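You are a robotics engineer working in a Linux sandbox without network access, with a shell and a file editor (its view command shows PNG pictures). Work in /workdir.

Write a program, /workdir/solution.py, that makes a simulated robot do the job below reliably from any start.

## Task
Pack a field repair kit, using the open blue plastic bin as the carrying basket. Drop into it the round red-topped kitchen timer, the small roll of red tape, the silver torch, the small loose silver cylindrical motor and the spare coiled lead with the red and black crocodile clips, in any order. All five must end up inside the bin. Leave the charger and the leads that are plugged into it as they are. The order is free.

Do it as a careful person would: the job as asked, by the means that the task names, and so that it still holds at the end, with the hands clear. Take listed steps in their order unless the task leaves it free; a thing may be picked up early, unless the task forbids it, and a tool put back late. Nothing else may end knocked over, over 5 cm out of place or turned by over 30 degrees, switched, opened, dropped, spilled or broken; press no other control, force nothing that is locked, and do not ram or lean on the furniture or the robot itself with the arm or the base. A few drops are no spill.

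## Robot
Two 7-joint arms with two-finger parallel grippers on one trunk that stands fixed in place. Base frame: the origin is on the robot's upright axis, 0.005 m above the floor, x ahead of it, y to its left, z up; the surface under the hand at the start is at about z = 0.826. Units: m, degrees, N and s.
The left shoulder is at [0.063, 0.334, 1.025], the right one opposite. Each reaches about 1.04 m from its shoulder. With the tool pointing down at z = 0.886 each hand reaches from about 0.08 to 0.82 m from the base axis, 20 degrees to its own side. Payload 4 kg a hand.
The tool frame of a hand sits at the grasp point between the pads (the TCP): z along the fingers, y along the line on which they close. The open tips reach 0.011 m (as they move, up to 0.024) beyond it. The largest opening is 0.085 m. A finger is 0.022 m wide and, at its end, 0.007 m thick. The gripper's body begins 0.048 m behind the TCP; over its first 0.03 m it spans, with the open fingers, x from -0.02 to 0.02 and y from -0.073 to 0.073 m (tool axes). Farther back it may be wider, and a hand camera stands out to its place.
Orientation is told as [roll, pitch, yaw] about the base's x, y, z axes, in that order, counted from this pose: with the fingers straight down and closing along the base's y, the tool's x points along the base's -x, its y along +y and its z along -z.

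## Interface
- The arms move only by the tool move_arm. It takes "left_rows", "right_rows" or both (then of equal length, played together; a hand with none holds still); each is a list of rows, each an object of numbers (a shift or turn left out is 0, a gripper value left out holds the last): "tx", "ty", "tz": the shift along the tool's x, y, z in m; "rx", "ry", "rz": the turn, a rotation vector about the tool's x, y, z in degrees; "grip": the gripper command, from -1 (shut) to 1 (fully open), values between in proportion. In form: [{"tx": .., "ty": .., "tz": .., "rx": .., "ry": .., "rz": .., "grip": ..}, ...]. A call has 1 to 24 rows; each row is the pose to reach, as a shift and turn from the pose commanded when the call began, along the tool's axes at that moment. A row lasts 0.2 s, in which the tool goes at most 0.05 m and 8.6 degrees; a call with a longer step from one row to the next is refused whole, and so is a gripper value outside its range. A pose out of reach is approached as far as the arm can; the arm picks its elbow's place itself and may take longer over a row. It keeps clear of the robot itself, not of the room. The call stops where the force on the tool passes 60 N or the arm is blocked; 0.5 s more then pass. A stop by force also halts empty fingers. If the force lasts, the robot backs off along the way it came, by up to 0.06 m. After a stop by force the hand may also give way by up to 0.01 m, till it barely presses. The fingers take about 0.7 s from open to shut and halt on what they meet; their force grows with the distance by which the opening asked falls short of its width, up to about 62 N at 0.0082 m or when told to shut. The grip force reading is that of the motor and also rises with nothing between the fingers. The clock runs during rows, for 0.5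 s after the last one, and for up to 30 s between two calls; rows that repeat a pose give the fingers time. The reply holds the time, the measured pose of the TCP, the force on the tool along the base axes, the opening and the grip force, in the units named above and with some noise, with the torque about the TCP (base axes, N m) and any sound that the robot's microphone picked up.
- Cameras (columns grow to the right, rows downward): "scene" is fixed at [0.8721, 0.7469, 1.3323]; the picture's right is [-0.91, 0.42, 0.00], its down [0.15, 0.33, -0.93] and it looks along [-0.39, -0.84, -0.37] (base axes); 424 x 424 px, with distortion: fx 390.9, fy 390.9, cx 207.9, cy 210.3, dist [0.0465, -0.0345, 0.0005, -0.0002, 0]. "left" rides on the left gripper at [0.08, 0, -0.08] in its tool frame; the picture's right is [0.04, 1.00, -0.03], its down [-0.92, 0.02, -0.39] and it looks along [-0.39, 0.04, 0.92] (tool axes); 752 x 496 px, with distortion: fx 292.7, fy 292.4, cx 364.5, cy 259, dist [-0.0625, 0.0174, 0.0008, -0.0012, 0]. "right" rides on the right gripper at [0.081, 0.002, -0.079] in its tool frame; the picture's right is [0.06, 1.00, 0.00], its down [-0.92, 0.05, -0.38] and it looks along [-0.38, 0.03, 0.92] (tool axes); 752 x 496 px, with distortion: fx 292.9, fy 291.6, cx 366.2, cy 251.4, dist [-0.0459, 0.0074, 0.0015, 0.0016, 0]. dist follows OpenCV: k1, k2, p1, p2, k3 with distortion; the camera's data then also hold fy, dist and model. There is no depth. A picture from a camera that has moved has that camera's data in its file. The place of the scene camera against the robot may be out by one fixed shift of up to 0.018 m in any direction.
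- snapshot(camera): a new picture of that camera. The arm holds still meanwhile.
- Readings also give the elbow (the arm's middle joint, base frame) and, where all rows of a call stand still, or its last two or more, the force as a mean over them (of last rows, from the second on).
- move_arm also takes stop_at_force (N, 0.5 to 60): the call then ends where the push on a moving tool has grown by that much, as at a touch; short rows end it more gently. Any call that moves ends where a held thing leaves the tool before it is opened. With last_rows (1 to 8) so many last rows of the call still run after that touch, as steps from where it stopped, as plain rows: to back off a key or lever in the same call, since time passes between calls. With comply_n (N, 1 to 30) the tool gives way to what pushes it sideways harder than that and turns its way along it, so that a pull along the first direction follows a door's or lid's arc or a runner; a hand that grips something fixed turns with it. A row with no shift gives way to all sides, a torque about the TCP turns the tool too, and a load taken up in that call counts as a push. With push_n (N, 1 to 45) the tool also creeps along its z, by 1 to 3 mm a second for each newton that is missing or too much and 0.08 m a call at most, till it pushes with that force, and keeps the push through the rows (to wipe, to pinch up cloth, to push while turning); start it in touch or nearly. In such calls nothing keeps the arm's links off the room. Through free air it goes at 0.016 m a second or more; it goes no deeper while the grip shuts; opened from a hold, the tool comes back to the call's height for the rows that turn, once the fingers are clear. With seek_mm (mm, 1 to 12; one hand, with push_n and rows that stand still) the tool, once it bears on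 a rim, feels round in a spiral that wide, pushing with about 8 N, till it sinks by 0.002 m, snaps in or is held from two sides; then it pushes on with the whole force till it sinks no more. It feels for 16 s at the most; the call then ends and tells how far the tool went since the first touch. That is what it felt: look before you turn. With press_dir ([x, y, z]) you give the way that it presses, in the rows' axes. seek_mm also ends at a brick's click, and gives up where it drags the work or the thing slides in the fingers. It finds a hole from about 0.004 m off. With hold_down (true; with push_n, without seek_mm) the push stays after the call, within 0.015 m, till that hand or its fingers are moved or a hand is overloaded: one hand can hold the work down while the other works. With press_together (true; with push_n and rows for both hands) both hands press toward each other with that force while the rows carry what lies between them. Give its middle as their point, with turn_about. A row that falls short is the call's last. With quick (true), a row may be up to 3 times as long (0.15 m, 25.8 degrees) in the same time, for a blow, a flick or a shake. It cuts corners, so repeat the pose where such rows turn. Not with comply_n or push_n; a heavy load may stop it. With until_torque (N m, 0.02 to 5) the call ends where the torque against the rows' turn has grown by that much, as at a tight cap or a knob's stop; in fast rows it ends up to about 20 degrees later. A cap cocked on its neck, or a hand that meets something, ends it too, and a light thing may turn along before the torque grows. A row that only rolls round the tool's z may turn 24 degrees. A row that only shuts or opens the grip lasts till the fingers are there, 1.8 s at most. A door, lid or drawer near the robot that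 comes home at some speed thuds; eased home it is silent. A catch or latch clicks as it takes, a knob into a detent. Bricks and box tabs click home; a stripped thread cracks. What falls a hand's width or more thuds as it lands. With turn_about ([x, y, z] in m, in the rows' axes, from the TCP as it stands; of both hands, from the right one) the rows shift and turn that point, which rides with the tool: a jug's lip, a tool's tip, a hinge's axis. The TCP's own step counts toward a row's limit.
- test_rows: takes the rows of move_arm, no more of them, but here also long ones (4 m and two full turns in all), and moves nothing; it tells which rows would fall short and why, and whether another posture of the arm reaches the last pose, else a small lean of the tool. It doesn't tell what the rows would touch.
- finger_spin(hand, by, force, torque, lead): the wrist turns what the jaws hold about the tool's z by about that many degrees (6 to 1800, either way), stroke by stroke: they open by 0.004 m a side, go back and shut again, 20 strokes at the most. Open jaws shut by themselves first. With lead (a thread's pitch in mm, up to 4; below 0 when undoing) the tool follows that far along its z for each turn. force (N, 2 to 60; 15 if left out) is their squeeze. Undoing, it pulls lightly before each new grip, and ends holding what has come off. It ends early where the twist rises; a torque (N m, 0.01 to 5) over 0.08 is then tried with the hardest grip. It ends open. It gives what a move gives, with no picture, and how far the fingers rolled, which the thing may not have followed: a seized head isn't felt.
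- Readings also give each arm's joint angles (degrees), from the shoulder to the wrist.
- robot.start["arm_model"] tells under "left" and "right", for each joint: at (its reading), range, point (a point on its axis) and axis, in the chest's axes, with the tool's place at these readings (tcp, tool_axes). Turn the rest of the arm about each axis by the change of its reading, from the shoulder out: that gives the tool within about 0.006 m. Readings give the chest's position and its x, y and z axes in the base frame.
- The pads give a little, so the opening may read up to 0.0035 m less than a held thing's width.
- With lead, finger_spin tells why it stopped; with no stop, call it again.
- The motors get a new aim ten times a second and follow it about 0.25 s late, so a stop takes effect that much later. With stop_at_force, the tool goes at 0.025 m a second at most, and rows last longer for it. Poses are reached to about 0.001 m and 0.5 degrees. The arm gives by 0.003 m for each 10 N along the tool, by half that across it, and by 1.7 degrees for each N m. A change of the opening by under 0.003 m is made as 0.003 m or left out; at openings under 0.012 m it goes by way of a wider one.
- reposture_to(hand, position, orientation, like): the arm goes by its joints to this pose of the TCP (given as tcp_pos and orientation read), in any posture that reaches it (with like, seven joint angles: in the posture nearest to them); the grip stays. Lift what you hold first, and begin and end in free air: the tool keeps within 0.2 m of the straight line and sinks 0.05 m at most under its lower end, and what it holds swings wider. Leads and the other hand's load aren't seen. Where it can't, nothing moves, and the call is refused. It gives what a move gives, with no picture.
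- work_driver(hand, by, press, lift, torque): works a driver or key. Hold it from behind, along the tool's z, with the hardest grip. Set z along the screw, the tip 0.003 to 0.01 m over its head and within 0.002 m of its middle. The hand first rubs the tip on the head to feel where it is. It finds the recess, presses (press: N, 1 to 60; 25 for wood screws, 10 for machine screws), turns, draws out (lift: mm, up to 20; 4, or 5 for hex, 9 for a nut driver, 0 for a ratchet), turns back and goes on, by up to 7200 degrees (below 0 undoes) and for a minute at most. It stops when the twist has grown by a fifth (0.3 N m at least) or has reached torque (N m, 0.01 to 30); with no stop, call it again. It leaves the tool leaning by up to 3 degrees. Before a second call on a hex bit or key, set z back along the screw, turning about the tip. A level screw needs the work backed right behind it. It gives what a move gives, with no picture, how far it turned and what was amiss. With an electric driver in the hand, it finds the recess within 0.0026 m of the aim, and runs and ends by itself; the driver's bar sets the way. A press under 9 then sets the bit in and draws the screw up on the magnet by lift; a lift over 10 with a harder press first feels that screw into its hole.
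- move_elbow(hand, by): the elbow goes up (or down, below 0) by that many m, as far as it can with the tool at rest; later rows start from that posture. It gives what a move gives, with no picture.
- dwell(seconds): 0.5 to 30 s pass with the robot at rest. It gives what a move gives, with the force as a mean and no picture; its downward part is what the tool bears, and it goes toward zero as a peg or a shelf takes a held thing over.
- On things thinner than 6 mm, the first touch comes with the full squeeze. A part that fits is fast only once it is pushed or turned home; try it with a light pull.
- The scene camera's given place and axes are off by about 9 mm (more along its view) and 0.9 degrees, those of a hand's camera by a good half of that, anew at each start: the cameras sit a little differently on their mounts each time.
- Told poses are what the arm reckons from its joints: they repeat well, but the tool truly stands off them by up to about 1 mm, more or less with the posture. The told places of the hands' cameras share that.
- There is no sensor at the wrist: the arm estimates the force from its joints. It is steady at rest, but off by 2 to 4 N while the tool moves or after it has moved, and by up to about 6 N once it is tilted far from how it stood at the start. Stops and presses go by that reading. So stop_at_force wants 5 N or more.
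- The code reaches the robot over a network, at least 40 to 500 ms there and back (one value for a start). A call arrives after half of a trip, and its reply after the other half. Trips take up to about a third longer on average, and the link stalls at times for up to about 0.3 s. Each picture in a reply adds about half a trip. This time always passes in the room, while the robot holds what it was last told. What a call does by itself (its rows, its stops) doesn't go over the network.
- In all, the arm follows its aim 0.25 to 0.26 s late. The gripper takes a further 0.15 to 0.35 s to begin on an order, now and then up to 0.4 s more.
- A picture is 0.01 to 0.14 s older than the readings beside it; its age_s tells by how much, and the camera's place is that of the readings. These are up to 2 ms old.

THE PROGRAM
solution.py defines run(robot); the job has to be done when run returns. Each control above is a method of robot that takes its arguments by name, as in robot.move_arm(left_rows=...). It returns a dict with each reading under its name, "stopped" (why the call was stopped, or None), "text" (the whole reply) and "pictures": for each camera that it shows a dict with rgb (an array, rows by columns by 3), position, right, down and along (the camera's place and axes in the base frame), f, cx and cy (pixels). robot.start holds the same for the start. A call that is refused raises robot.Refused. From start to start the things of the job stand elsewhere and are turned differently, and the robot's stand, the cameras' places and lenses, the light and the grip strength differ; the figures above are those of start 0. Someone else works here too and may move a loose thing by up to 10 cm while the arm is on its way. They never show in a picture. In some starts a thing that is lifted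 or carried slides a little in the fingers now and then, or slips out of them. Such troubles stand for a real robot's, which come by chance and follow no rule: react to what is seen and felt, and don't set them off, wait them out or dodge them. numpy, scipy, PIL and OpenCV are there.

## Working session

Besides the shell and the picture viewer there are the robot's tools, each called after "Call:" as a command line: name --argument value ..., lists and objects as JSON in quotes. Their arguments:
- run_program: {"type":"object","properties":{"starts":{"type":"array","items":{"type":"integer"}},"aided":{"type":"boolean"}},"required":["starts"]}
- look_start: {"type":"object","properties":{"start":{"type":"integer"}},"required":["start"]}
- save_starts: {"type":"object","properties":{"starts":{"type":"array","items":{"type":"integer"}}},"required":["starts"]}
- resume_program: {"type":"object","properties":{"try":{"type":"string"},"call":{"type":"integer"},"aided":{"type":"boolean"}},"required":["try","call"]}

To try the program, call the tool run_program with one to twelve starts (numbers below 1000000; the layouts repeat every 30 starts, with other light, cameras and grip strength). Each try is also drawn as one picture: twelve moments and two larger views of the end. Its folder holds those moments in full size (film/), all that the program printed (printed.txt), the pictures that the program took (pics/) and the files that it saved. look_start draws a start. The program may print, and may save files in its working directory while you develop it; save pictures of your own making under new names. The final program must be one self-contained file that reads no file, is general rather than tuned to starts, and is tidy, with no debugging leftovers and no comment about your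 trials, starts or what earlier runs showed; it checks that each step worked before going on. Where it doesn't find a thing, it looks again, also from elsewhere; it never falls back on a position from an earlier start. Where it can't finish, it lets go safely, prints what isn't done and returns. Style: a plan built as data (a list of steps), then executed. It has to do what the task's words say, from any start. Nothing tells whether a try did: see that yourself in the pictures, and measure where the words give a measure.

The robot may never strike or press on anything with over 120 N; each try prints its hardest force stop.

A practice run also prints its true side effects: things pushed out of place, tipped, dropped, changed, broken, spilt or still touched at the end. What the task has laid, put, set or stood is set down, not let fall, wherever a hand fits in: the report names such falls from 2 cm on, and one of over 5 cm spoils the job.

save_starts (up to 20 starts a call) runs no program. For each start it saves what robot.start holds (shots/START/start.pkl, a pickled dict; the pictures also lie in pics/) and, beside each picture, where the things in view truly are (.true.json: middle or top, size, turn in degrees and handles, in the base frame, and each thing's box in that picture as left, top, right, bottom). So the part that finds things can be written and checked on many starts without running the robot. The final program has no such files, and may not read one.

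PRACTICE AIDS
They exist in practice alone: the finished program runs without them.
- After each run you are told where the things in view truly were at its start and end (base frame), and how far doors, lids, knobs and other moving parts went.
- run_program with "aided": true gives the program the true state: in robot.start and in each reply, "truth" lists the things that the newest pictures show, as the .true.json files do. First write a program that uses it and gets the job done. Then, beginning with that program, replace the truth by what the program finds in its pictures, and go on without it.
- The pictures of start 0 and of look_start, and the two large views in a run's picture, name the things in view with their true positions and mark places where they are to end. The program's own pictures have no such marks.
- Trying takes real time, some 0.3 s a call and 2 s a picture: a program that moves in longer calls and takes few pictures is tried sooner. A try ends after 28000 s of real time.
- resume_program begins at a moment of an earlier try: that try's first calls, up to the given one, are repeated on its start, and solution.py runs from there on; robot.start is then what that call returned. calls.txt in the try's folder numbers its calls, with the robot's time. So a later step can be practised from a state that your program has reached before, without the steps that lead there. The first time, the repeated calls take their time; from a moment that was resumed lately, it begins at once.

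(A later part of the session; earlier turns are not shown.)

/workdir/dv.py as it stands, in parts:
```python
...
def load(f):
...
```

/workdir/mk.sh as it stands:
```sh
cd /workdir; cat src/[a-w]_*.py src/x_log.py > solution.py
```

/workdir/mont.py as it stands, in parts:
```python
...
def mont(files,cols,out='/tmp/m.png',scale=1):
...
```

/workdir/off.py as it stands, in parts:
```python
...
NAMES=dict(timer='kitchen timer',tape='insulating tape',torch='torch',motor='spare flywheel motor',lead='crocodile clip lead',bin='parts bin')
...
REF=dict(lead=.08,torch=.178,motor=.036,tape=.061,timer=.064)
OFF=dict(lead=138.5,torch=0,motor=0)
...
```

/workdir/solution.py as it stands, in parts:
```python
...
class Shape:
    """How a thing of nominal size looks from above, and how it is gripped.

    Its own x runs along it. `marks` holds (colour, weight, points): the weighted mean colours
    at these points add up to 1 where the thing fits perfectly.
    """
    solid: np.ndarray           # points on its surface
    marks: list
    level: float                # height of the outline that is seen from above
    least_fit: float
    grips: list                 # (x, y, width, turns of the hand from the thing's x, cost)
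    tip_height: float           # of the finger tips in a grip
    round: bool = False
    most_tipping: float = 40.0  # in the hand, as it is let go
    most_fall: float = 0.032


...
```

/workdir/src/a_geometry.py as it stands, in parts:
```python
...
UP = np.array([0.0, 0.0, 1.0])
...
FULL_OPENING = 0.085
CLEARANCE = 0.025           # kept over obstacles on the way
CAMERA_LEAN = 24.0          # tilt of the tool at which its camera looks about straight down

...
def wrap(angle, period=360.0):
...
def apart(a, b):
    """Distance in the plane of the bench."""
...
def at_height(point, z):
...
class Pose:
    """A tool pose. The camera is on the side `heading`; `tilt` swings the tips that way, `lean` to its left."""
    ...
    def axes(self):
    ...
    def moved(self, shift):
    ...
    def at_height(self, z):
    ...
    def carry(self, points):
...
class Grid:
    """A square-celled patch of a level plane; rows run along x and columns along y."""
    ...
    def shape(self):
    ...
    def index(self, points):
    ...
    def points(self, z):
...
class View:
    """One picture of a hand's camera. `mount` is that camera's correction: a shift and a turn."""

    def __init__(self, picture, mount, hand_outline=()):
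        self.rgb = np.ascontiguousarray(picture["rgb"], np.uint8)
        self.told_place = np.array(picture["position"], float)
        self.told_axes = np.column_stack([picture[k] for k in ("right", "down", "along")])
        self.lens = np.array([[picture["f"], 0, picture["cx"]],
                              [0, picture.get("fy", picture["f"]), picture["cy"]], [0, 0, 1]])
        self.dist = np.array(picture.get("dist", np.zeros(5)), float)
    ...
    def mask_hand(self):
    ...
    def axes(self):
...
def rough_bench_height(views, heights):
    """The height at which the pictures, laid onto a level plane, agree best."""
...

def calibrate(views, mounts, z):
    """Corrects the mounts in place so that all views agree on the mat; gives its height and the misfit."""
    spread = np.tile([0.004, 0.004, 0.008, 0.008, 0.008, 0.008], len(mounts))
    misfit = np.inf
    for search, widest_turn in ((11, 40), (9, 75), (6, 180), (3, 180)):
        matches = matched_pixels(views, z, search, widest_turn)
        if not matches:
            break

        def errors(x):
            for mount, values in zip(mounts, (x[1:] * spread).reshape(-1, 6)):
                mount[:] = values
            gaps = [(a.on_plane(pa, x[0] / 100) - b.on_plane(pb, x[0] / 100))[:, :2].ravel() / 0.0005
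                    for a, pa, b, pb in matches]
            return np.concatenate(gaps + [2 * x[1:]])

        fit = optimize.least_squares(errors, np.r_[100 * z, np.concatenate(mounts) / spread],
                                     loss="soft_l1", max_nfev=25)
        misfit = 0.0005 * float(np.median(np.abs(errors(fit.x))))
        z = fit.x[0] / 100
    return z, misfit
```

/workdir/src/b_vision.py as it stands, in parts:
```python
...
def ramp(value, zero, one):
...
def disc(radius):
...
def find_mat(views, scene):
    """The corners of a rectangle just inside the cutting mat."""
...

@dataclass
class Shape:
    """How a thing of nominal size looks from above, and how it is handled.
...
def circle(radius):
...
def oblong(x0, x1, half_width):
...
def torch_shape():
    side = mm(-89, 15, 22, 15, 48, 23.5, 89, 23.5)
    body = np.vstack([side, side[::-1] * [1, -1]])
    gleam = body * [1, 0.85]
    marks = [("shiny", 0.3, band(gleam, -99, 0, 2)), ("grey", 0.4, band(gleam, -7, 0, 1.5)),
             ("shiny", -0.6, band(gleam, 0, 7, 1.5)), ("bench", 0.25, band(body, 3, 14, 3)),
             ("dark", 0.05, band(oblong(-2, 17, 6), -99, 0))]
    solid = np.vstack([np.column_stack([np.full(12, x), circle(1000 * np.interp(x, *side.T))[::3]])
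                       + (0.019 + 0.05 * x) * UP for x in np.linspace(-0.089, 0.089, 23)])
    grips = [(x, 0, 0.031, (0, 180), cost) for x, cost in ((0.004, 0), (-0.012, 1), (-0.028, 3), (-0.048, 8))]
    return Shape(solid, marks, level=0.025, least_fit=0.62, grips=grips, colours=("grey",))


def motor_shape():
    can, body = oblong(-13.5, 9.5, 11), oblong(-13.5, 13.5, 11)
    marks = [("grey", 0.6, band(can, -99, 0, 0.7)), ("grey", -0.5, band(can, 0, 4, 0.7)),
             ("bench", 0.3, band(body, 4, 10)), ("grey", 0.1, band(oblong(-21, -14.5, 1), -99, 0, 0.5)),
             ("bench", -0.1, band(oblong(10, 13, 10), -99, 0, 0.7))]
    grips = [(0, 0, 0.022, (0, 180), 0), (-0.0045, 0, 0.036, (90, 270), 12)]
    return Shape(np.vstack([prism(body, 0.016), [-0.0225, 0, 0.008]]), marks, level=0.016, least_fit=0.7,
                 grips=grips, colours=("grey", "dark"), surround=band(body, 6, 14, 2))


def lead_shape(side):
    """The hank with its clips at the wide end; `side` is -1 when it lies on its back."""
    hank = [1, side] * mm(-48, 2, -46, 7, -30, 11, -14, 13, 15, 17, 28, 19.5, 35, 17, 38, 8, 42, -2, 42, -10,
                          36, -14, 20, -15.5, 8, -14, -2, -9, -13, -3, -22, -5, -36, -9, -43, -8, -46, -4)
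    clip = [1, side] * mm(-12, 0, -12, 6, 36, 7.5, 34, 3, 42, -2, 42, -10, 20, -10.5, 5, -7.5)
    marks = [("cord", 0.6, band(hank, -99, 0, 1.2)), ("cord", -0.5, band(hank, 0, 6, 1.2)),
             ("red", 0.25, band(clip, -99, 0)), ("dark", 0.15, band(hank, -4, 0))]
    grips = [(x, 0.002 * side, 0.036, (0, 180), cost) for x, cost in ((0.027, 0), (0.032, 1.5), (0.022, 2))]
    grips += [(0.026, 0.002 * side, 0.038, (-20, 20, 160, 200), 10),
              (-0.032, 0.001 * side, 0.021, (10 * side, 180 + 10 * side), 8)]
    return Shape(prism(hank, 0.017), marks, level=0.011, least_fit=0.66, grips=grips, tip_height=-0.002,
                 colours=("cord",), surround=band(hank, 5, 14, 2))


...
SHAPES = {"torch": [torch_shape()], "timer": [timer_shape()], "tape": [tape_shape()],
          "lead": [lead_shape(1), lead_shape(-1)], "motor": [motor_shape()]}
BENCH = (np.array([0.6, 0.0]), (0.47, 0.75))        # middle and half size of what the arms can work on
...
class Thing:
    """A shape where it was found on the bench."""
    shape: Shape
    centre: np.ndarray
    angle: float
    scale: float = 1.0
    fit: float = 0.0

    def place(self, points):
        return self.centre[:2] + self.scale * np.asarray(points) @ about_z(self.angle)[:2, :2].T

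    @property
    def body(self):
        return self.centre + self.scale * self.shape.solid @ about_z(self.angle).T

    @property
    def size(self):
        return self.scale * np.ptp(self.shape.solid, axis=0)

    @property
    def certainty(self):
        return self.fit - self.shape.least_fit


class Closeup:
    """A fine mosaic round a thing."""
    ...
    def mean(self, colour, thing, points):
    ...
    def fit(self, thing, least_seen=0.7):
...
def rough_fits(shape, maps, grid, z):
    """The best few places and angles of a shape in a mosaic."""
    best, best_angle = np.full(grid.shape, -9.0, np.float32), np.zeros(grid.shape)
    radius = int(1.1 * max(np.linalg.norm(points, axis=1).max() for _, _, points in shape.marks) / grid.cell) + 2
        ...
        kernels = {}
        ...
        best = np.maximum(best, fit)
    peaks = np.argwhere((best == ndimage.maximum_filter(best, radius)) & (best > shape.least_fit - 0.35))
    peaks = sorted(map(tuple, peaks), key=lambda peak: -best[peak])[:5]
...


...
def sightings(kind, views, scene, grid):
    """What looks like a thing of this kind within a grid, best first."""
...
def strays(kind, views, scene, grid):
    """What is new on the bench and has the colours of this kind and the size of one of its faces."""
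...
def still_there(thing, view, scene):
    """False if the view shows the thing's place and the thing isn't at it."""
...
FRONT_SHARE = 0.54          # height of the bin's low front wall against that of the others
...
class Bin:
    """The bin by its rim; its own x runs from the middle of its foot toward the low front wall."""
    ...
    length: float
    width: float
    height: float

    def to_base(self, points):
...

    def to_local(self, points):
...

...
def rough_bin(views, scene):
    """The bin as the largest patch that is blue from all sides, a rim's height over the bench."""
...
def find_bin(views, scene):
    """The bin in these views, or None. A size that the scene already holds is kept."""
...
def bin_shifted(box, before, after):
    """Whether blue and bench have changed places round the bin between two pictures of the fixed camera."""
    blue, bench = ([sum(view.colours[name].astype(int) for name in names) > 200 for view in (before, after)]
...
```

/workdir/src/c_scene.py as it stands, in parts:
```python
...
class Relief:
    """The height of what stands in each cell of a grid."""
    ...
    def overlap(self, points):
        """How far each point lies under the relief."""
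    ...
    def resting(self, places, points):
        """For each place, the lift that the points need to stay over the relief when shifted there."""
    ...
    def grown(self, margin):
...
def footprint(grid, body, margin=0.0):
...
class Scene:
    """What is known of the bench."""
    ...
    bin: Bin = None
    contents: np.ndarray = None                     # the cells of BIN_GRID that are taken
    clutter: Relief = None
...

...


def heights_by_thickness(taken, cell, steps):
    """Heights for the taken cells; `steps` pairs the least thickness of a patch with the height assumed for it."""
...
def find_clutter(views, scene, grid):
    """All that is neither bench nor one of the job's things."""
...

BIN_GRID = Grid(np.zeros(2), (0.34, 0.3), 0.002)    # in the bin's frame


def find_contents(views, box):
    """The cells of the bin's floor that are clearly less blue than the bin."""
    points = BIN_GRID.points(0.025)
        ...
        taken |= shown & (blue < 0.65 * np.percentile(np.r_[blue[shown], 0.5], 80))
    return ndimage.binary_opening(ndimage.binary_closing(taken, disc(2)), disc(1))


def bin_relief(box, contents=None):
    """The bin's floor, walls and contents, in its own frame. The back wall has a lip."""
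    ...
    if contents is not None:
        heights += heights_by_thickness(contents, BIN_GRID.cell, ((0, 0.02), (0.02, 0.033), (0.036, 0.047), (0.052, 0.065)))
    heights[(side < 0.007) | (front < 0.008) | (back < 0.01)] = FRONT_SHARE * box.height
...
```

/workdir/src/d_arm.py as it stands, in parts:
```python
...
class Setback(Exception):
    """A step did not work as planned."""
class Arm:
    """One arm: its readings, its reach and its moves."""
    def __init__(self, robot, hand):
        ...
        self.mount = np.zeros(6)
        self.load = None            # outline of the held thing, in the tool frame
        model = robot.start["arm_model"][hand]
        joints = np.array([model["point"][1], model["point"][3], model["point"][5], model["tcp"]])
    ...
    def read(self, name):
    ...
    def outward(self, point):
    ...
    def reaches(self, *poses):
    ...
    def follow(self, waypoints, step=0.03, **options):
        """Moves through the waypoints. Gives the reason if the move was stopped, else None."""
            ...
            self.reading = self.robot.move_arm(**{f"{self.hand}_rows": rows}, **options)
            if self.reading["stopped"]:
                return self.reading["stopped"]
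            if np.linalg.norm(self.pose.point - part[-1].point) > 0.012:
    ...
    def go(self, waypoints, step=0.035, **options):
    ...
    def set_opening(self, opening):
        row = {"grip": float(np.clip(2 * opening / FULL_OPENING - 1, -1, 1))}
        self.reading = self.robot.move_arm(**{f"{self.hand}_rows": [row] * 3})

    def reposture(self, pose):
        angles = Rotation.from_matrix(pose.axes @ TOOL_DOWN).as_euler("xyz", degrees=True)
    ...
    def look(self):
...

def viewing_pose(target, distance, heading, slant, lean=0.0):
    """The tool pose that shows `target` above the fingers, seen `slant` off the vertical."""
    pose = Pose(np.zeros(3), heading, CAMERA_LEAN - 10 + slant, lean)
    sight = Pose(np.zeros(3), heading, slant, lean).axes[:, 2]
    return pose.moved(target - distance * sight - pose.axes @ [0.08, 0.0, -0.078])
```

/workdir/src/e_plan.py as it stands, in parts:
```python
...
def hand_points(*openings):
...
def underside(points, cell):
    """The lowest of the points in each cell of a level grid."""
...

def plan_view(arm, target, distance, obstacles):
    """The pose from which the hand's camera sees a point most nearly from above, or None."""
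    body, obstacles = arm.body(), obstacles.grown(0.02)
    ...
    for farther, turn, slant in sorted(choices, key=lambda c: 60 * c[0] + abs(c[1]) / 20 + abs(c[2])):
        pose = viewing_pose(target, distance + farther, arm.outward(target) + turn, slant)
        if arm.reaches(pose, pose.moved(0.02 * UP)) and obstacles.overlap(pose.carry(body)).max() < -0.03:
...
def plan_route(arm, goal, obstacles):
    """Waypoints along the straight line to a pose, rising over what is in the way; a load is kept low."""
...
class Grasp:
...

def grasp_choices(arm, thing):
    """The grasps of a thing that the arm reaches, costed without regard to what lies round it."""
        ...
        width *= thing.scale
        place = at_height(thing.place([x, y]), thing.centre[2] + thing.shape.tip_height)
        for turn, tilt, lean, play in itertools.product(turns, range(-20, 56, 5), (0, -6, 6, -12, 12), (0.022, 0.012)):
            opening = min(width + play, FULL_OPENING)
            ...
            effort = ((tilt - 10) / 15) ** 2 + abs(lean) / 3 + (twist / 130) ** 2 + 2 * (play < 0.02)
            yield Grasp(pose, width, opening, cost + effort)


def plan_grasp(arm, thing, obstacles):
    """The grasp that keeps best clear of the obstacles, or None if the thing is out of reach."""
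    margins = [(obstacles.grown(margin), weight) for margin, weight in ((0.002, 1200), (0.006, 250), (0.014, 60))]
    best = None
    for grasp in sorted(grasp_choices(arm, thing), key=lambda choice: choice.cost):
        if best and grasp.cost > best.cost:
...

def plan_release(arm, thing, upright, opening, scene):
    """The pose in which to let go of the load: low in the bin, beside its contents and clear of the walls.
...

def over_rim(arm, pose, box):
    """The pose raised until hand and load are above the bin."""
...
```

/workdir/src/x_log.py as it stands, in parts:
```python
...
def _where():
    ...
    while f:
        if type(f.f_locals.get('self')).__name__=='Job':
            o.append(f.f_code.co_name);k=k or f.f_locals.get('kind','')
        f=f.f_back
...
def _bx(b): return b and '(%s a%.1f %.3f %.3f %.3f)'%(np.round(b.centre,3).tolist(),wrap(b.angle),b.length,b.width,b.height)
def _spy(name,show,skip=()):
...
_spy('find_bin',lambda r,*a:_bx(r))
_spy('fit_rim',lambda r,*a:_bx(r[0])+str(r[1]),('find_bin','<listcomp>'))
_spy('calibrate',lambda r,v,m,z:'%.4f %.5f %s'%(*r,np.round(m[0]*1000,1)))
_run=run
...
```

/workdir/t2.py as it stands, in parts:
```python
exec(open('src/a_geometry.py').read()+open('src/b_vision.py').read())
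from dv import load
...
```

```bash
cd /workdir; cat > t13.py <<'E'
import json,glob,numpy as np
N=['kitchen timer','insulating tape','torch','spare flywheel motor','crocodile clip lead','parts bin']
def g(s):
    T={}
    for f in glob.glob(f'shots/{s}/pics/*.true.json'):
        for t in json.load(open(f))['things']: T[t['name']]=t
    return T
for s in range(20):
    a,b=g(s),g(s+30)
    print(s,' | '.join('%.3f %3d t%d,%d'%(np.linalg.norm(np.array(a[n]['centre'])-b[n]['centre']),a[n]['yaw']-b[n]['yaw'],a[n]['tilt'],b[n]['tilt']) if n in a and n in b else '-' for n in N),a[N[5]]['size'],b[N[5]]['size'],a[N[2]]['size'][0],b[N[2]]['size'][0])
print(sorted(g(0)))
E
python t13.py
```

```text
0 0.000   0 t0,0 | 0.000  -1 t0,0 | 0.000   0 t0,0 | 0.000   0 t0,0 | 0.000   0 t0,0 | 0.000   0 t0,0 [0.155, 0.239, 0.126] [0.155, 0.239, 0.126] 0.178 0.178
1 0.000   0 t0,0 | 0.000   0 t0,0 | 0.000   0 t0,0 | 0.000   0 t0,0 | 0.001   0 t0,0 | 0.001   0 t0,0 [0.144, 0.216, 0.115] [0.144, 0.216, 0.115] 0.172 0.172
2 0.000   0 t0,0 | 0.001   0 t0,0 | 0.000   0 t0,0 | 0.001   0 t0,0 | 0.000   0 t0,0 | 0.001   0 t0,0 [0.146, 0.249, 0.124] [0.146, 0.249, 0.124] 0.173 0.173
3 0.000   0 t0,0 | 0.001   0 t0,0 | 0.000   0 t0,0 | 0.000   0 t0,0 | 0.000   0 t0,0 | 0.000   0 t0,0 [0.164, 0.236, 0.139] [0.164, 0.236, 0.139] 0.172 0.172
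4 0.001   0 t0,0 | 0.001   0 t0,0 | 0.000   0 t0,0 | 0.001   0 t0,0 | 0.000   0 t0,0 | 0.000   0 t0,0 [0.134, 0.226, 0.111] [0.134, 0.226, 0.111] 0.155 0.155
5 0.000   0 t0,0 | 0.000   0 t0,0 | 0.000   0 t0,0 | 0.000  -1 t0,0 | 0.001   0 t0,0 | 0.000   0 t0,0 [0.157, 0.26, 0.128] [0.157, 0.26, 0.128] 0.186 0.186
6 0.000   0 t0,0 | 0.000   0 t0,0 | 0.000   0 t0,0 | 0.000   0 t0,0 | 0.000   0 t0,0 | 0.000   0 t0,0 [0.16, 0.243, 0.132] [0.16, 0.243, 0.132] 0.19 0.19
7 0.000   0 t0,0 | 0.000   0 t0,0 | 0.000   0 t0,0 | 0.000   0 t0,0 | 0.000   0 t0,0 | 0.000   0 t0,0 [0.159, 0.245, 0.132] [0.159, 0.245, 0.132] 0.167 0.167
8 0.000   0 t0,0 | 0.001   0 t0,0 | 0.000   0 t0,0 | 0.000   0 t0,0 | 0.000   0 t0,0 | 0.000   0 t0,0 [0.135, 0.227, 0.112] [0.135, 0.227, 0.112] 0.155 0.155
9 0.000   0 t0,0 | 0.000   0 t0,0 | 0.000   0 t0,0 | 0.000   0 t0,0 | 0.000   0 t0,0 | 0.000   0 t0,0 [0.159, 0.228, 0.125] [0.159, 0.228, 0.125] 0.183 0.183
10 0.000   0 t0,0 | 0.000   0 t0,0 | 0.000   0 t0,0 | 0.000   0 t0,0 | 0.000   0 t0,0 | 0.000   0 t0,0 [0.162, 0.254, 0.135] [0.162, 0.254, 0.135] 0.173 0.173
11 0.000   0 t0,0 | 0.000   0 t0,0 | 0.001   0 t0,0 | 0.000   0 t0,0 | 0.000   0 t0,0 | 0.001   0 t0,0 [0.159, 0.256, 0.132] [0.159, 0.256, 0.132] 0.191 0.191
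12 0.000   0 t0,0 | 0.000   0 t0,0 | 0.000   0 t0,0 | 0.000   0 t0,0 | 0.000   0 t0,0 | 0.000   0 t0,0 [0.149, 0.244, 0.133] [0.149, 0.244, 0.133] 0.163 0.163
13 0.000   0 t0,0 | 0.000   0 t0,0 | 0.000   0 t0,0 | 0.000   0 t0,0 | 0.000   0 t0,0 | 0.000   0 t0,0 [0.136, 0.22, 0.122] [0.136, 0.22, 0.122] 0.16 0.16
14 0.000   0 t0,0 | 0.000   0 t0,0 | 0.000   0 t0,0 | 0.000   0 t0,0 | 0.000   0 t0,0 | 0.000   0 t0,0 [0.148, 0.212, 0.125] [0.148, 0.212, 0.125] 0.157 0.157
15 0.000   0 t0,0 | 0.000   0 t0,0 | 0.000   0 t0,0 | 0.000   0 t0,0 | 0.000   0 t0,0 | 0.000   0 t0,0 [0.166, 0.24, 0.129] [0.166, 0.24, 0.129] 0.167 0.167
16 0.000   0 t0,0 | 0.000   0 t0,0 | 0.000   0 t0,0 | 0.000   0 t0,0 | 0.000   0 t0,0 | 0.000   0 t0,0 [0.139, 0.222, 0.121] [0.139, 0.222, 0.121] 0.162 0.162
17 0.000   0 t0,0 | 0.001   0 t0,0 | 0.001   0 t0,0 | 0.000   0 t0,0 | 0.000   0 t0,0 | 0.000   0 t0,0 [0.148, 0.225, 0.124] [0.148, 0.225, 0.124] 0.164 0.164
18 0.000   0 t0,0 | 0.000   0 t0,0 | 0.000   0 t0,0 | 0.000   0 t0,0 | 0.000   0 t0,0 | 0.000   0 t0,0 [0.139, 0.213, 0.112] [0.139, 0.213, 0.112] 0.152 0.152
19 0.000   0 t0,0 | 0.000   0 t0,0 | 0.000   0 t0,0 | 0.000   0 t0,0 | 0.000   0 t0,0 | 0.000   0 t0,0 [0.149, 0.233, 0.113] [0.149, 0.233, 0.113] 0.172 0.172
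['crocodile clip lead', 'insulating tape', 'kitchen timer', 'parts bin', 'spare flywheel motor', 'timer dial', 'torch']
```

```bash
cd /workdir; python - <<'E'
import re
def sub(f,a,b):
    s=open(f).read();assert s.count(a)==1,(f,a,s.count(a));open(f,'w').write(s.replace(a,b))
sub('src/b_vision.py','level=0.025, least_fit=0.62','level=0.025, least_fit=0.69')
sub('src/b_vision.py','level=0.016, least_fit=0.7,','level=0.016, least_fit=0.76,')
sub('src/b_vision.py','least_fit=0.66','least_fit=0.73')
sub('src/b_vision.py','best > shape.least_fit - 0.35','best > shape.least_fit - 0.41')
sub('src/c_scene.py','''    return ndimage.binary_opening(ndimage.binary_closing(taken, disc(2)), disc(1))''','''    return ndimage.binary_dilation(ndimage.binary_erosion(ndimage.binary_closing(taken, disc(2)), disc(1)), disc(2))''')
sub('src/c_scene.py','''        heights += heights_by_thickness(contents, BIN_GRID.cell, ((0, 0.02), (0.02, 0.033), (0.036, 0.047), (0.052, 0.065)))''','''        steps = ((0, 0.02), (0.02, 0.033), (0.036, 0.047), (0.056, 0.065))
        heights += heights_by_thickness(contents, BIN_GRID.cell, steps)''')
s=open('src/e_plan.py').read()
i=s.index('def plan_release');j=s.index('def over_rim')
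s=s[:i]+'''def crowding(box, outlines):
    """For each outline on the bin's floor, how far it reaches into the roomiest place for the timer."""
    xs, y = (0.09 - box.length / 2, box.length / 2 - 0.06), box.width / 2 - 0.045
    gaps = [np.linalg.norm(outlines[..., :2] - spot, axis=-1).min(axis=1) for spot in itertools.product(xs, (y, -y))]
    return np.maximum(0.042 - np.max(gaps, axis=0), 0)


def plan_release(arm, shape, upright, scene, margin):
    """The pose in which to let go of the load: low in the bin, beside its contents and clear of the walls.

    `upright` is the tool-frame direction that pointed up as the thing was gripped.
    """
    box = scene.bin
    walls, filled = bin_relief(box), bin_relief(box, scene.contents)
    snug, roomy = (Relief(BIN_GRID, np.maximum(walls.grown(gap).heights, filled.grown(gap / 2).heights))
                   for gap in (margin, margin + 0.004))
    floor = np.array([box.length, box.width]) / 2 - 0.011
    spots = Grid(np.zeros(2), floor, 0.004).points(0.0).reshape(-1, 3)
    hand = hand_points(round(arm.opening, 3), round(min(arm.opening + RELEASE_PLAY, FULL_OPENING), 3))
    choices = []
    for heading, tilt, lean in itertools.product(range(0, 360, 10), range(-30, 46, 10), range(-32, 33, 8)):
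        pose = Pose(np.zeros(3), heading, tilt, lean)
        tipping = np.degrees(np.arccos(min((pose.axes @ upright)[2], 1))) / shape.most_tipping
        twist = abs(wrap(box.angle + heading - arm.outward(box.centre))) / 150
        if tipping > 1 or twist > 1:
            continue
        load = pose.carry(arm.load)
        low, high, middle = load.min(axis=0), load.max(axis=0), load.mean(axis=0)
        places = spots[((spots + low)[:, :2] > -floor).all(axis=1) & ((spots + high)[:, :2] < floor).all(axis=1)]
        if not len(places):
            continue
        settled = underside(Rotation.align_vectors([UP], [pose.axes @ upright])[0].apply(load - middle) + middle, 0.006)
        rest = filled.resting(places, settled)
        fingers = pose.carry(hand) - 0.004 * UP
        body = underside(np.vstack([load, fingers[fingers[:, 2] < low[2] + box.height]]), 0.005)
        z = snug.resting(places, body)
        fall, perch = np.maximum(z - rest, 0), rest + settled[:, 2].min()
        at_front = ramp(places[:, 0] + middle[0], 0, box.length / 2)
        cost = (0.25 * fall + np.maximum(fall - shape.most_fall, 0) + (1 + at_front) * perch
                + 0.006 * tipping ** 2 + 0.003 * twist ** 2)
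        if "timer" in scene.things:
            cost += 2 * crowding(box, places[:, None] + underside(settled, 0.012))
        else:
            cost -= 0.1 * np.linalg.norm((places + middle)[:, :2], axis=1)
        best = np.argsort(cost)[:60]
        cost[best] += 0.5 * np.clip(roomy.resting(places[best], body) - z[best], 0, 0.012)
        choices += [(cost[k], places[k] + z[k] * UP, pose) for k in best]
    for _, place, pose in sorted(choices, key=lambda choice: choice[0]):
        pose = replace(pose, point=box.to_base(place), heading=box.angle + pose.heading)
        if arm.reaches(pose) and arm.reaches(over_rim(arm, pose, box)):
            return pose
    raise Setback("the arm finds no way into the bin")


'''+s[j:]
open('src/e_plan.py','w').write(s)
sub('src/a_geometry.py','CAMERA_LEAN = 24.0 ','RELEASE_PLAY = 0.012        # by which the fingers open to let go\nCAMERA_LEAN = 24.0 ')
E
cat t11.py
```

```text
exec(open('off.py').read())
order=sys.argv[1].split(',');o=[]
for s in map(int,sys.argv[2].split(',')):
    T={}
    for f in glob.glob(f'shots/{s}/pics/*.true.json'):
        d=json.load(open(f))
        for t in (d if isinstance(d,list) else d['things']): T[t['name']]=t
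    class R: start=pickle.load(open(f'shots/{s}/start.pkl','rb'))
    z=T['kitchen timer']['foot_top_z'][0]
    job=Job(R);sc=job.scene=Scene(z);t=T['parts bin']
    sc.bin=Bin(at_height(t['centre'],z),t['yaw']-90,t['size'][1],t['size'][0]-.001,t['size'][2]-.003)
    for k in SHAPES:
        t=T[NAMES[k]];sc.things[k]=Thing(SHAPES[k][0],at_height(t['centre'],z),t['yaw']+OFF.get(k,0),t['size'][0]/REF[k],1)
    g=Grid(*BENCH,.002);sc.clutter=Relief(g,np.full(g.shape,z,np.float32))
    out='%2d %s'%(s,T['parts bin']['size']);im=np.zeros((270,400,3),np.uint8);px=lambda p:np.round(p[:,:2]*[1500,-1500]+[200,135]).astype(np.int32)
    cv2.polylines(im,[px(oblong(-sc.bin.length*500,sc.bin.length*500,sc.bin.width*500))],True,(80,80,255),2)
    for k in order:
        th=sc.things[k];a=job.arm_for(k,th);g=plan_grasp(a,th,sc.obstacles(k))
        a.load=(th.body-g.pose.point)@g.pose.axes;a.reading=dict(a.reading);a.reading[a.hand+'_opening']=g.width
        p=plan_release(a,th,UP@g.pose.axes,g.width+.01,sc);b=sc.bin.to_local(p.carry(a.load));up=b[:,2].mean()-.005-(th.body[:,2].mean()-z)
        fall=-bin_relief(sc.bin,sc.packed.values()).overlap(b).max();sup=b[:,2].min()-fall-.005
        b[:,2]=th.body[:,2]-z;b[:,2]+=bin_relief(sc.bin,sc.packed.values()).overlap(b).max();sc.packed[k]=b;a.load=None;del sc.things[k]
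        out+=' | %s up%2d f%2d s%2d %4d/%2d/%3d'%(k[:2],up*1000,fall*1000,sup*1000,wrap(p.heading-sc.bin.angle),p.tilt,p.lean)
        for q in px(b):cv2.circle(im,tuple(q.tolist()),2,dict(timer=(255,0,0),tape=(255,150,0),torch=(200,200,200),lead=(255,0,255),motor=(0,255,0))[k],-1)
    print(out);o.append(im)
mont(o,4)
```

```bash
cd /workdir; cat > ed.py <<'E'
def sub(f,a,b):
    f={'a':'src/a_geometry.py','b':'src/b_vision.py','c':'src/c_scene.py','d':'src/d_arm.py','e':'src/e_plan.py','f':'src/f_job.py','x':'src/x_log.py'}.get(f,f)
    s=open(f).read();assert s.count(a)==1,(f,a,s.count(a));open(f,'w').write(s.replace(a,b))
E
cat > src/f_job.py <<'E'
# ---------------------------------------------------------------- the job

# Where each hand looks from in a sweep: x, y to its own side, height against the start, heading, tilt.
SWEEP = [(0.33, 0.30, 0.0, 0, 20), (0.50, 0.26, 0.0, 0, 20), (0.62, 0.30, -0.02, 0, 20),
         (0.62, 0.22, -0.04, 28, 15), (0.62, 0.16, -0.06, 55, 8), (0.70, 0.12, -0.06, -10, 42),
         (0.66, 0.08, -0.05, -32, 25), (0.62, 0.08, -0.06, -60, 10), (0.56, 0.08, -0.06, -88, 5),
         (0.36, 0.04, 0.0, -20, 20)]
ON_BENCH, IN_HAND, LET_GO, PACKED = "on the bench", "in the hand", "let go", "packed"


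@dataclass
class Item:
    """How far one thing of the kit has got, and what its failed tries have taught."""
    kind: str
    state: str = ON_BENCH
    guesses: list = field(default_factory=list)     # where it may lie, most likely first
    decoys: list = field(default_factory=list)      # other things that look somewhat like it
    doubt: float = 0.0                              # by which its fit may fall short
    upset: bool = False                             # it may lie on another face
    failed_grasps: list = field(default_factory=list)
    margin: float = 0.004                           # kept from the bin's walls
    arm: Arm = None
    thing: Thing = None                             # as it lay when it was gripped
    grasp: Grasp = None
    left_at: np.ndarray = None                      # where it last left the hand


class Job:
    """The steps of the plan, and what they have found out so far."""

    def __init__(self, robot):
        self.robot = robot
        self.arms = [Arm(robot, hand) for hand in ("left", "right")]
        self.high = float(np.mean([arm.pose.point[2] for arm in self.arms]))
        self.items = {kind: Item(kind) for kind in SHAPES}
        self.sweep_shifts = itertools.cycle([(0, 0), (-0.03, 0.05), (-0.05, -0.03)])
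        self.scene = None
        self.bin_reference = None       # the fixed camera's view as the bin was last measured

    # ---- moving and looking

    def home(self, arm):
        return Pose(np.array([0.36, arm.side * 0.56, self.high]), arm.side * 20, 15)

    def park(self, arm):
        home = self.home(arm)
        if np.linalg.norm(arm.pose.point - home.point) > 0.02:
            arm.go(plan_route(arm, home, self.scene.obstacles()) if self.scene else [home])

    def travel(self, arm, goal):
        for other in self.arms:
            if other is not arm:
                self.park(other)
        arm.go(plan_route(arm, goal, self.scene.obstacles()))

    def look_at(self, arm, target, distance, aside=0):
        self.travel(arm, plan_view(arm, target, distance, aside, self.scene.obstacles()))
        return arm.look()

    def look_from_afar(self):
        return View(self.robot.snapshot(camera="scene")["pictures"]["scene"], np.zeros(6))

    def sweep(self):
        """Views of the whole bench from both hands."""
        forward, outward = next(self.sweep_shifts)
        views = []
        for arm in self.arms:
            self.park(arm)
        for arm in self.arms:
            for x, y, rise, heading, tilt in SWEEP:
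                point = np.array([x + forward, arm.side * (y + outward), self.high + rise])
                arm.go([Pose(point, arm.side * heading, tilt)])
                views.append(arm.look())
            self.park(arm)
        return views

    # ---- the bin

    def measure_bin(self, arm):
        """Finds the bin and its contents from above. A load hides the middle of the picture."""
        scene, self.bin_reference = self.scene, None
        for distance in (0.36, 0.38, 0.44):
            target, reference = scene.bin.centre, self.look_from_afar()
            views = [self.look_at(arm, target, distance, aside) for aside in ([0] if arm.load is None else [25, -25])]
            box = find_bin(views, scene)
            scene.bin = box or replace(scene.bin, centre=(rough_bin(views, scene) or scene.bin).centre)
            if box and apart(box.centre, target) < 0.03:
                scene.contents, self.bin_reference = find_contents(views, box), reference
                return
        raise Setback("the bin was not found")

    def bin_in_place(self):
        return self.bin_reference and not bin_shifted(self.scene.bin, self.bin_reference, self.look_from_afar())

    # ---- finding a thing

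    def candidates(self, item, views, grid, doubt):
        found = [thing for thing in sightings(item.kind, views, self.scene, grid) if thing.certainty > -doubt]
        if item.upset:
            found += strays(item.kind, views, self.scene, grid)
        return [thing for thing in found if all(apart(thing.centre, decoy.centre) > 0.01 for decoy in item.decoys)]

    def arm_for(self, item, thing):
        """The arm that grips the thing best, or None if neither reaches it."""
        obstacles = self.scene.obstacles(without=item.kind)
        costs = {arm: grasp.cost + 3 * apart(thing.centre, arm.shoulder) for arm in self.arms
                 if (grasp := plan_grasp(arm, thing, obstacles, item.failed_grasps))}
        return min(costs, key=costs.get, default=None)

    def examine(self, item, guess):
        """Looks for the item round a guess. Gives a view from above it, or None if it isn't there."""
        arm = self.arm_for(item, guess)
        for _ in range(4):
            if arm is None:
                return None
            view = self.look_at(arm, guess.centre, 0.2 + 0.6 * guess.size[0])
            found = self.candidates(item, [view], Grid(guess.centre, (0.2, 0.2), 0.002), item.doubt)
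            if not found:
                return None
            self.scene.things[item.kind] = found[0]
            item.arm = self.arm_for(item, found[0])
            if item.arm is arm and apart(found[0].centre, guess.centre) < 0.025:
                return view
            arm, guess = item.arm, found[0]
        return None

    def search(self, item, guesses):
        return next((view for guess in guesses if (view := self.examine(item, guess))), None)

    def locate(self, item):
        """Looks where the item was last seen, then where it may be, then all over the bench."""
        view = self.search(item, [thing for thing in [self.scene.things.get(item.kind)] if thing] + item.guesses[1:])
        if view is None:
            item.guesses = self.candidates(item, self.sweep(), Grid(*BENCH, 0.002), item.doubt + 0.14)
            view = self.search(item, item.guesses)
        return view

    # ---- handling a thing

    def pick(self, item):
        if not self.bin_in_place():
            self.measure_bin(min(self.arms, key=lambda arm: apart(arm.shoulder, self.scene.bin.centre)))
        view = self.locate(item)
        if view is None:
            item.doubt = min(item.doubt + 0.04, 0.12)
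            raise Setback("it was not found within reach")
        scene, arm, thing = self.scene, item.arm, self.scene.things[item.kind]
        clutter = find_clutter([view], scene, Grid(thing.centre, (0.2, 0.2), 0.001))
        grasp = plan_grasp(arm, thing, scene.obstacles(item.kind, clutter), item.failed_grasps)
        self.approach(item, thing, grasp)
        arm.set_opening(0)
        if not 0.6 * grasp.width < arm.opening < grasp.width + 0.008:
            item.failed_grasps.append(grasp)
            item.upset = True
            raise Setback("the grip missed")
        arm.load = (thing.body - arm.pose.point) @ arm.pose.axes
        if item.thing is None:
            item.decoys = [guess for guess in item.guesses[1:] if apart(guess.centre, thing.centre) > 0.03]
        item.state, item.thing, item.grasp, item.guesses = IN_HAND, scene.things.pop(item.kind), grasp, []
        arm.go([arm.pose.moved(0.025 * UP)], step=0.01)

    def approach(self, item, thing, grasp):
        """Brings the open fingers down round the thing, feeling for a touch and checking that it is still there."""
        arm = item.arm
        arm.set_opening(grasp.opening)
        self.travel(arm, grasp.pose.moved((thing.size[2] - thing.shape.tip_height + 0.012) * UP))
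        if not still_there(thing, arm.look(), self.scene):
            raise Setback("it is no longer where it was seen")
        touched = arm.follow([grasp.pose], step=0.005, stop_at_force=8)
        if not still_there(thing, arm.look(), self.scene):
            raise Setback("it is not between the fingers")
        if touched and arm.pose.point[2] - grasp.pose.point[2] > 0.3 * thing.size[2] * (1 + len(item.failed_grasps)):
            item.failed_grasps.append(grasp)
            raise Setback("the fingers met something on the way down")

    def deliver(self, item):
        scene, arm = self.scene, item.arm
        if not self.bin_in_place():
            self.measure_bin(arm)
        pose = plan_release(arm, item.thing.shape, UP @ item.grasp.pose.axes, scene, item.margin)
        self.travel(arm, over_rim(arm, pose, scene.bin))
        if not self.bin_in_place():
            raise Setback("the bin is no longer where it was seen")
        touched = arm.follow([pose], step=0.008, stop_at_force=7)
        height = arm.pose.carry(arm.load)[:, 2].min() - scene.z
        if not self.bin_in_place() or (touched and height > FRONT_SHARE * scene.bin.height - 0.02 + 3 * item.margin):
            item.margin += 0.003
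            self.bin_reference = None
            raise Setback("the way into the bin was not as seen")
        self.let_go(item)

    def let_go(self, item):
        arm = item.arm
        item.state, item.left_at, arm.load = LET_GO, arm.pose.carry(arm.load).mean(axis=0), None
        self.free_hand(arm)

    def free_hand(self, arm):
        """Loosens the fingers, lifts them clear of everything and opens them."""
        if arm.squeezing:
            arm.set_opening(arm.opening + RELEASE_PLAY)
        arm.go(plan_route(arm, arm.pose, self.scene.obstacles())[:1], step=0.015)
        arm.set_opening(FULL_OPENING)

    def confirm(self, item):
        """Sees whether a thing that has left the hand lies in the bin; it may be hidden by what else is there."""
        scene, before = self.scene, ndimage.binary_dilation(self.scene.contents, disc(1))
        outside = (np.abs(scene.bin.to_local(item.left_at)[:2]) - scene.bin.walls[0][[2, 0]]).max()
        if outside < 0.08:
            self.measure_bin(item.arm)
            if (scene.contents & ~before).sum() * BIN_GRID.cell ** 2 > 0.2 * np.prod(item.thing.size[:2]):
                item.state = PACKED
                return
        scene.things[item.kind], item.upset = replace(item.thing, centre=at_height(item.left_at, scene.z)), True
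        if outside < 0 and self.locate(item) is None:
            item.state = PACKED
            del scene.things[item.kind]
            return
        item.state = ON_BENCH
        raise Setback("it left the hand and is not in the bin")

    def put_back(self, item):
        arm, pose = item.arm, item.grasp.pose
        self.travel(arm, pose.moved(0.03 * UP))
        arm.follow([pose], step=0.005, stop_at_force=7)
        self.scene.things[item.kind] = item.thing
        self.let_go(item)
        item.state = ON_BENCH

    def settle(self, kind):
        """Frees the hands after a setback. Only a thing of the given kind stays in the hand."""
        for item in self.items.values():
            if item.state == IN_HAND:
                item.arm.set_opening(0)
                if item.arm.empty:
                    self.let_go(item)
                elif item.kind != kind:
                    self.put_back(item)
        for arm in self.arms:
            if self.scene and arm.load is None and arm.opening < FULL_OPENING - 0.002:
                self.free_hand(arm)

    # ---- steps of the plan

    def survey(self):
        """Calibrates the hands' cameras and maps the bench."""
        for arm in self.arms:
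            arm.reposture(self.home(arm))
        reference, views = self.look_from_afar(), self.sweep()
        heights = []
        for arm in self.arms:
            own = [view for view in views if view.mount is arm.mount]
            z, misfit = calibrate(own, arm.mount, rough_bench_height(own[:3], self.high - np.arange(0.2, 0.5, 0.004)))
            if misfit > 0.0008:
                arm.mount[:] = 0
                raise Setback(f"the {arm.hand} camera's pictures do not agree")
            heights.append(z)
        if np.ptp(heights) > 0.006:
            raise Setback("the cameras do not agree on the bench's height")
        for view in views:
            view.mask_hand()
        scene = Scene(float(np.mean(heights)))
        scene.bin = find_bin(views, scene)
        if scene.bin is None:
            raise Setback("the bin was not found")
        scene.mat_corners = find_mat(views, scene)
        for item in self.items.values():
            found = sightings(item.kind, views, scene, Grid(*BENCH, 0.002))
            item.guesses = [thing for thing in found if thing.certainty > -0.14]
        scene.things = {item.kind: item.guesses[0] for item in self.items.values() if item.guesses}
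        scene.clutter = find_clutter(views, scene, Grid(*BENCH, 0.002))
        self.scene, self.bin_reference = scene, reference

    def pack(self, kind):
        """Takes one thing from wherever it has got to into the bin."""
        item, actions = self.items[kind], {ON_BENCH: self.pick, IN_HAND: self.deliver, LET_GO: self.confirm}
        while item.state != PACKED:
            actions[item.state](item)

    def review(self):
        """Looks the bench over for anything that has come out of the bin again."""
        views = self.sweep()
        for item in self.items.values():
            if item.state == PACKED:
                item.doubt = 0.0
                if self.search(item, self.candidates(item, views, Grid(*BENCH, 0.002), 0.1)):
                    item.state = ON_BENCH

    def withdraw(self):
        for arm in self.arms:
            self.park(arm)


@dataclass
class Step:
    action: str             # a method of Job
    tries: int
    kind: str = None
    vital: bool = False     # without it, the later steps can't be taken


PLAN = [Step("survey", 3, vital=True),
        *(Step("pack", 7, kind) for kind in SHAPES),
        Step("review", 2),
        *(Step("pack", 3, kind) for kind in SHAPES),
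        Step("withdraw", 3)]


def attempt(job, step):
    """Tries a step until it has worked; tells whether it has."""
    arguments = [step.kind] if step.kind else []
    for _ in range(step.tries):
        try:
            job.settle(step.kind)
            getattr(job, step.action)(*arguments)
            return True
        except (Setback, job.robot.Refused) as trouble:
            print(step.action, *arguments, "-", trouble)
    return False


def run(robot):
    job = Job(robot)
    for step in PLAN:
        if not attempt(job, step) and step.vital:
            break
    missing = [item.kind for item in job.items.values() if item.state != PACKED]
    print(f"Not done, not in the bin: {', '.join(missing)}." if missing else "All five things are in the bin.")


E
python - <<'E'
from ed import sub
sub('d','''        self.load = None            # outline of the held thing, in the tool frame
''','''        self.squeezing = False
        self.load = None            # outline of the held thing, in the tool frame
''')
sub('d','''    def body(self):''','''    @property
    def empty(self):
        return self.opening < 0.006

    def body(self):''')
sub('d','''            if self.reading["stopped"]:
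''','''            if self.load is not None and self.empty:
                raise Setback("the fingers no longer hold it")
            if self.reading["stopped"]:
''')
sub('d','''        self.reading = self.robot.move_arm(**{f"{self.hand}_rows": [row] * 3})
''','''        self.reading = self.robot.move_arm(**{f"{self.hand}_rows": [row] * 3})
        self.squeezing = opening == 0
''')
sub('d','''def viewing_pose(target, distance, heading, slant, lean=0.0):
    """The tool pose that shows `target` above the fingers, seen `slant` off the vertical."""
    pose = Pose(np.zeros(3), heading, CAMERA_LEAN - 10 + slant, lean)
    sight = Pose(np.zeros(3), heading, slant, lean).axes[:, 2]''','''def viewing_pose(target, distance, heading, slant, aside):
    """The tool pose that shows `target` above the fingers and `aside` of them, seen `slant` off the vertical."""
    pose = Pose(np.zeros(3), heading, CAMERA_LEAN - 10 + slant, aside)
    sight = Pose(np.zeros(3), heading, slant).axes[:, 2]''')
sub('e','''def plan_view(arm, target, distance, obstacles):
    """The pose from which the hand's camera sees a point most nearly from above, or None."""''','''def plan_view(arm, target, distance, aside, obstacles):
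    """The pose from which the hand's camera sees a point most nearly from above."""''')
sub('e','+ turn, slant)','+ turn, slant, aside)')
sub('e','''            return pose
    return None
''','''            return pose
    raise Setback("there is no place to look from")
''')
sub('e','''    width: float
    opening: float''','''    place: np.ndarray       # on the thing, between the finger tips
    width: float
    opening: float''')
sub('e','def grasp_choices(arm, thing):','def grasp_choices(arm, thing, failed):')
sub('e','''        place = at_height(thing.place([x, y]), thing.centre[2] + thing.shape.tip_height)
        for turn, tilt, lean, play in itertools.product(turns, range(-20, 56, 5), (0, -6, 6, -12, 12), (0.022, 0.012)):''','''        place = at_height(thing.place([x, y]), thing.centre[2] + thing.shape.tip_height - 0.001 * min(len(failed), 3))
        for turn, tilt, lean, play in itertools.product(turns, range(-30, 56, 5), (0, -6, 6, -12, 12), (0.022, 0.012)):''')
sub('e','''            yield Grasp(pose, width, opening, cost + effort)''','''            repeats = sum(apart(place, old.place) < 0.003 and abs(wrap(pose.heading - old.pose.heading, 180)) < 40
                          for old in failed)
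            yield Grasp(pose, place, width, opening, cost + effort + 5 * repeats)''')
sub('e','def plan_grasp(arm, thing, obstacles):\n    """The grasp that keeps best clear of the obstacles, or None','def plan_grasp(arm, thing, obstacles, failed):\n    """The grasp that keeps best clear of the obstacles and of those that failed, or None')
sub('e','sorted(grasp_choices(arm, thing),','sorted(grasp_choices(arm, thing, failed),')
sub('c','''    contents: np.ndarray = None                     # the cells of BIN_GRID that are taken''','''    contents: np.ndarray = field(default_factory=lambda: np.zeros(BIN_GRID.shape, bool))''')
sub('c','''BIN_GRID = Grid(np.zeros(2), (0.34, 0.3), 0.002)    # in the bin's frame


''','')
sub('c','''@dataclass
class Relief:''','''BIN_GRID = Grid(np.zeros(2), (0.34, 0.3), 0.002)    # in the bin's frame


@dataclass
class Relief:''')
sub('a','''def calibrate(views, mounts, z):
    """Corrects the mounts in place so that all views agree on the mat; gives its height and the misfit."""
    spread = np.tile([0.004, 0.004, 0.008, 0.008, 0.008, 0.008], len(mounts))''','''def calibrate(views, mount, z):
    """Corrects a camera's mount in place so that its views agree on the mat; gives the mat's height and the misfit."""
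    spread = np.array([0.004, 0.004, 0.008, 0.008, 0.008, 0.008])''')
sub('a','''            for mount, values in zip(mounts, (x[1:] * spread).reshape(-1, 6)):
                mount[:] = values
''','''            mount[:] = x[1:] * spread
''')
sub('a','''np.r_[100 * z, np.concatenate(mounts) / spread],
                                     loss''','''np.r_[100 * z, mount / spread], loss''')
sub('a','''"""One picture of a hand's camera. `mount` is that camera's correction: a shift and a turn."""''','''"""One picture. `mount` is its camera's correction: a shift and a turn."""''')
sub('x',"k=k or f.f_locals.get('kind','')","k=k or f.f_locals.get('kind') or getattr(f.f_locals.get('item'),'kind','')")
sub('x',"np.round(m[0]*1000,1)","np.round(m*1000,1)")
sub('x',"_spy('fit_rim',lambda r,*a:_bx(r[0])+str(r[1]),('find_bin','<listcomp>'))","""_spy('strays',lambda r,k,*a:k+' '+' '.join(map(_th,r[:3])))
_spy('bin_shifted',lambda r,*a:r)
def _st(r,t,v,s):
    c=Closeup(t,[v],s);return r,'%.2f %.2f seen %.2f'%(t.fit,c.fit(t,.05),c.mean('seen',t,t.shape.marks[0][2]))
_spy('still_there',_st)
_spy('find_contents',lambda r,*a:r.sum())""")
sub('x',"        if type(f.f_locals.get('self')).__name__=='Job':","        if type(f.f_locals.get('self')).__name__=='Job' and f.f_code.co_name[0]!='<':")
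E
sh mk.sh; python -c "
import ast;ast.parse(open('/workdir/solution.py').read())"; python -m pyflakes solution.py 2>&1 | head
cat > t11.py <<'E'
exec(open('off.py').read())
order=sys.argv[1].split(',');o=[]
for s in map(int,sys.argv[2].split(',')):
    T={}
    for f in glob.glob(f'shots/{s}/pics/*.true.json'):
        d=json.load(open(f))
        for t in (d if isinstance(d,list) else d['things']): T[t['name']]=t
    class R: start=pickle.load(open(f'shots/{s}/start.pkl','rb'))
    z=T['kitchen timer']['foot_top_z'][0]
    job=Job(R);sc=job.scene=Scene(z);t=T['parts bin']
    sc.bin=Bin(at_height(t['centre'],z),t['yaw']-90,t['size'][1],t['size'][0]-.002,t['size'][2]-.003)
    for k in SHAPES:
        t=T[NAMES[k]];sc.things[k]=Thing(SHAPES[k][0],at_height(t['centre'],z),t['yaw']+OFF.get(k,0),t['size'][0]/REF[k],1)
    g=Grid(*BENCH,.002);sc.clutter=Relief(g,np.full(g.shape,z,np.float32))
    out='%2d %s'%(s,T['parts bin']['size']);im=np.zeros((270,400,3),np.uint8);px=lambda p:np.round(p[:,:2]*[1500,-1500]+[200,135]).astype(np.int32)
    cv2.polylines(im,[px(oblong(-sc.bin.length*500,sc.bin.length*500,sc.bin.width*500))],True,(80,80,255),2)
    for k in order:
        th=sc.things[k];a=job.arm_for(job.items[k],th);g=plan_grasp(a,th,sc.obstacles(k),[]);del sc.things[k]
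        a.load=(th.body-g.pose.point)@g.pose.axes;a.reading=dict(a.reading);a.reading[a.hand+'_opening']=g.width
        t0=time.time();p=plan_release(a,th.shape,UP@g.pose.axes,sc,.004);b=sc.bin.to_local(p.carry(a.load));up=b[:,2].mean()-.005-(th.body[:,2].mean()-z)
        fall=-bin_relief(sc.bin,sc.contents).overlap(b).max();sup=b[:,2].min()-fall-.005
        sc.contents=sc.contents|footprint(BIN_GRID,b);a.load=None
        out+=' | %s up%2d f%2d s%2d %4d/%2d/%3d'%(k[:2],up*1000,fall*1000,sup*1000,wrap(p.heading-sc.bin.angle),p.tilt,p.lean)
        for q in px(b):cv2.circle(im,tuple(q.tolist()),2,dict(timer=(255,0,0),tape=(255,150,0),torch=(200,200,200),lead=(255,0,255),motor=(0,255,0))[k],-1)
    print(out);o.append(im)
mont(o,4,scale=.7)
E
time python t11.py torch,timer,tape 0,1,2,4,8,13,14,18
```

```text
python3.13: No module named pyflakes
 0 [0.155, 0.239, 0.126] | to up 4 f 3 s 0 -160/10/  8 | ti up47 f 0 s46 -100/10/  0 | ta up39 f24 s 0  -80/ 0/-24
 1 [0.144, 0.216, 0.115] | to up34 f20 s 0 -160/ 0/ -8 | ti up 5 f 1 s 0  -80/10/  8 | ta up49 f 2 s46  -90/10/  0
 2 [0.146, 0.249, 0.124] | to up41 f26 s 0  160/ 0/  0 | ti up10 f 6 s 0   90/10/ -8 | ta up48 f 1 s46  120/10/  0
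 4 [0.134, 0.226, 0.111] | to up43 f36 s 0  -30/ 0/  0 | ti up 8 f 8 s 0   80/10/  0 | ta up46 f 0 s46  -90/10/  0
 8 [0.135, 0.227, 0.112] | to up44 f37 s 0  -30/ 0/  0 | ti up 2 f 2 s 0   90/10/  0 | ta up49 f 2 s46  -90/10/  0
13 [0.136, 0.22, 0.122] | to up54 f27 s 0  150/-10/  0 | ti up 3 f 3 s 0   70/10/  0 | ta up47 f 0 s46   90/10/  0
14 [0.148, 0.212, 0.125] | to up35 f22 s 0  150/ 0/  0 | ti up 4 f 4 s 0   70/10/  0 | ta up47 f 0 s46   90/10/  0
18 [0.139, 0.213, 0.112] | to up36 f35 s 0 -150/10/ -8 | ti up 0 f 0 s 0  -70/10/  0 | ta up46 f 0 s46  -90/10/  0
real	0m42.516s
user	0m42.546s
sys	0m0.080s
```

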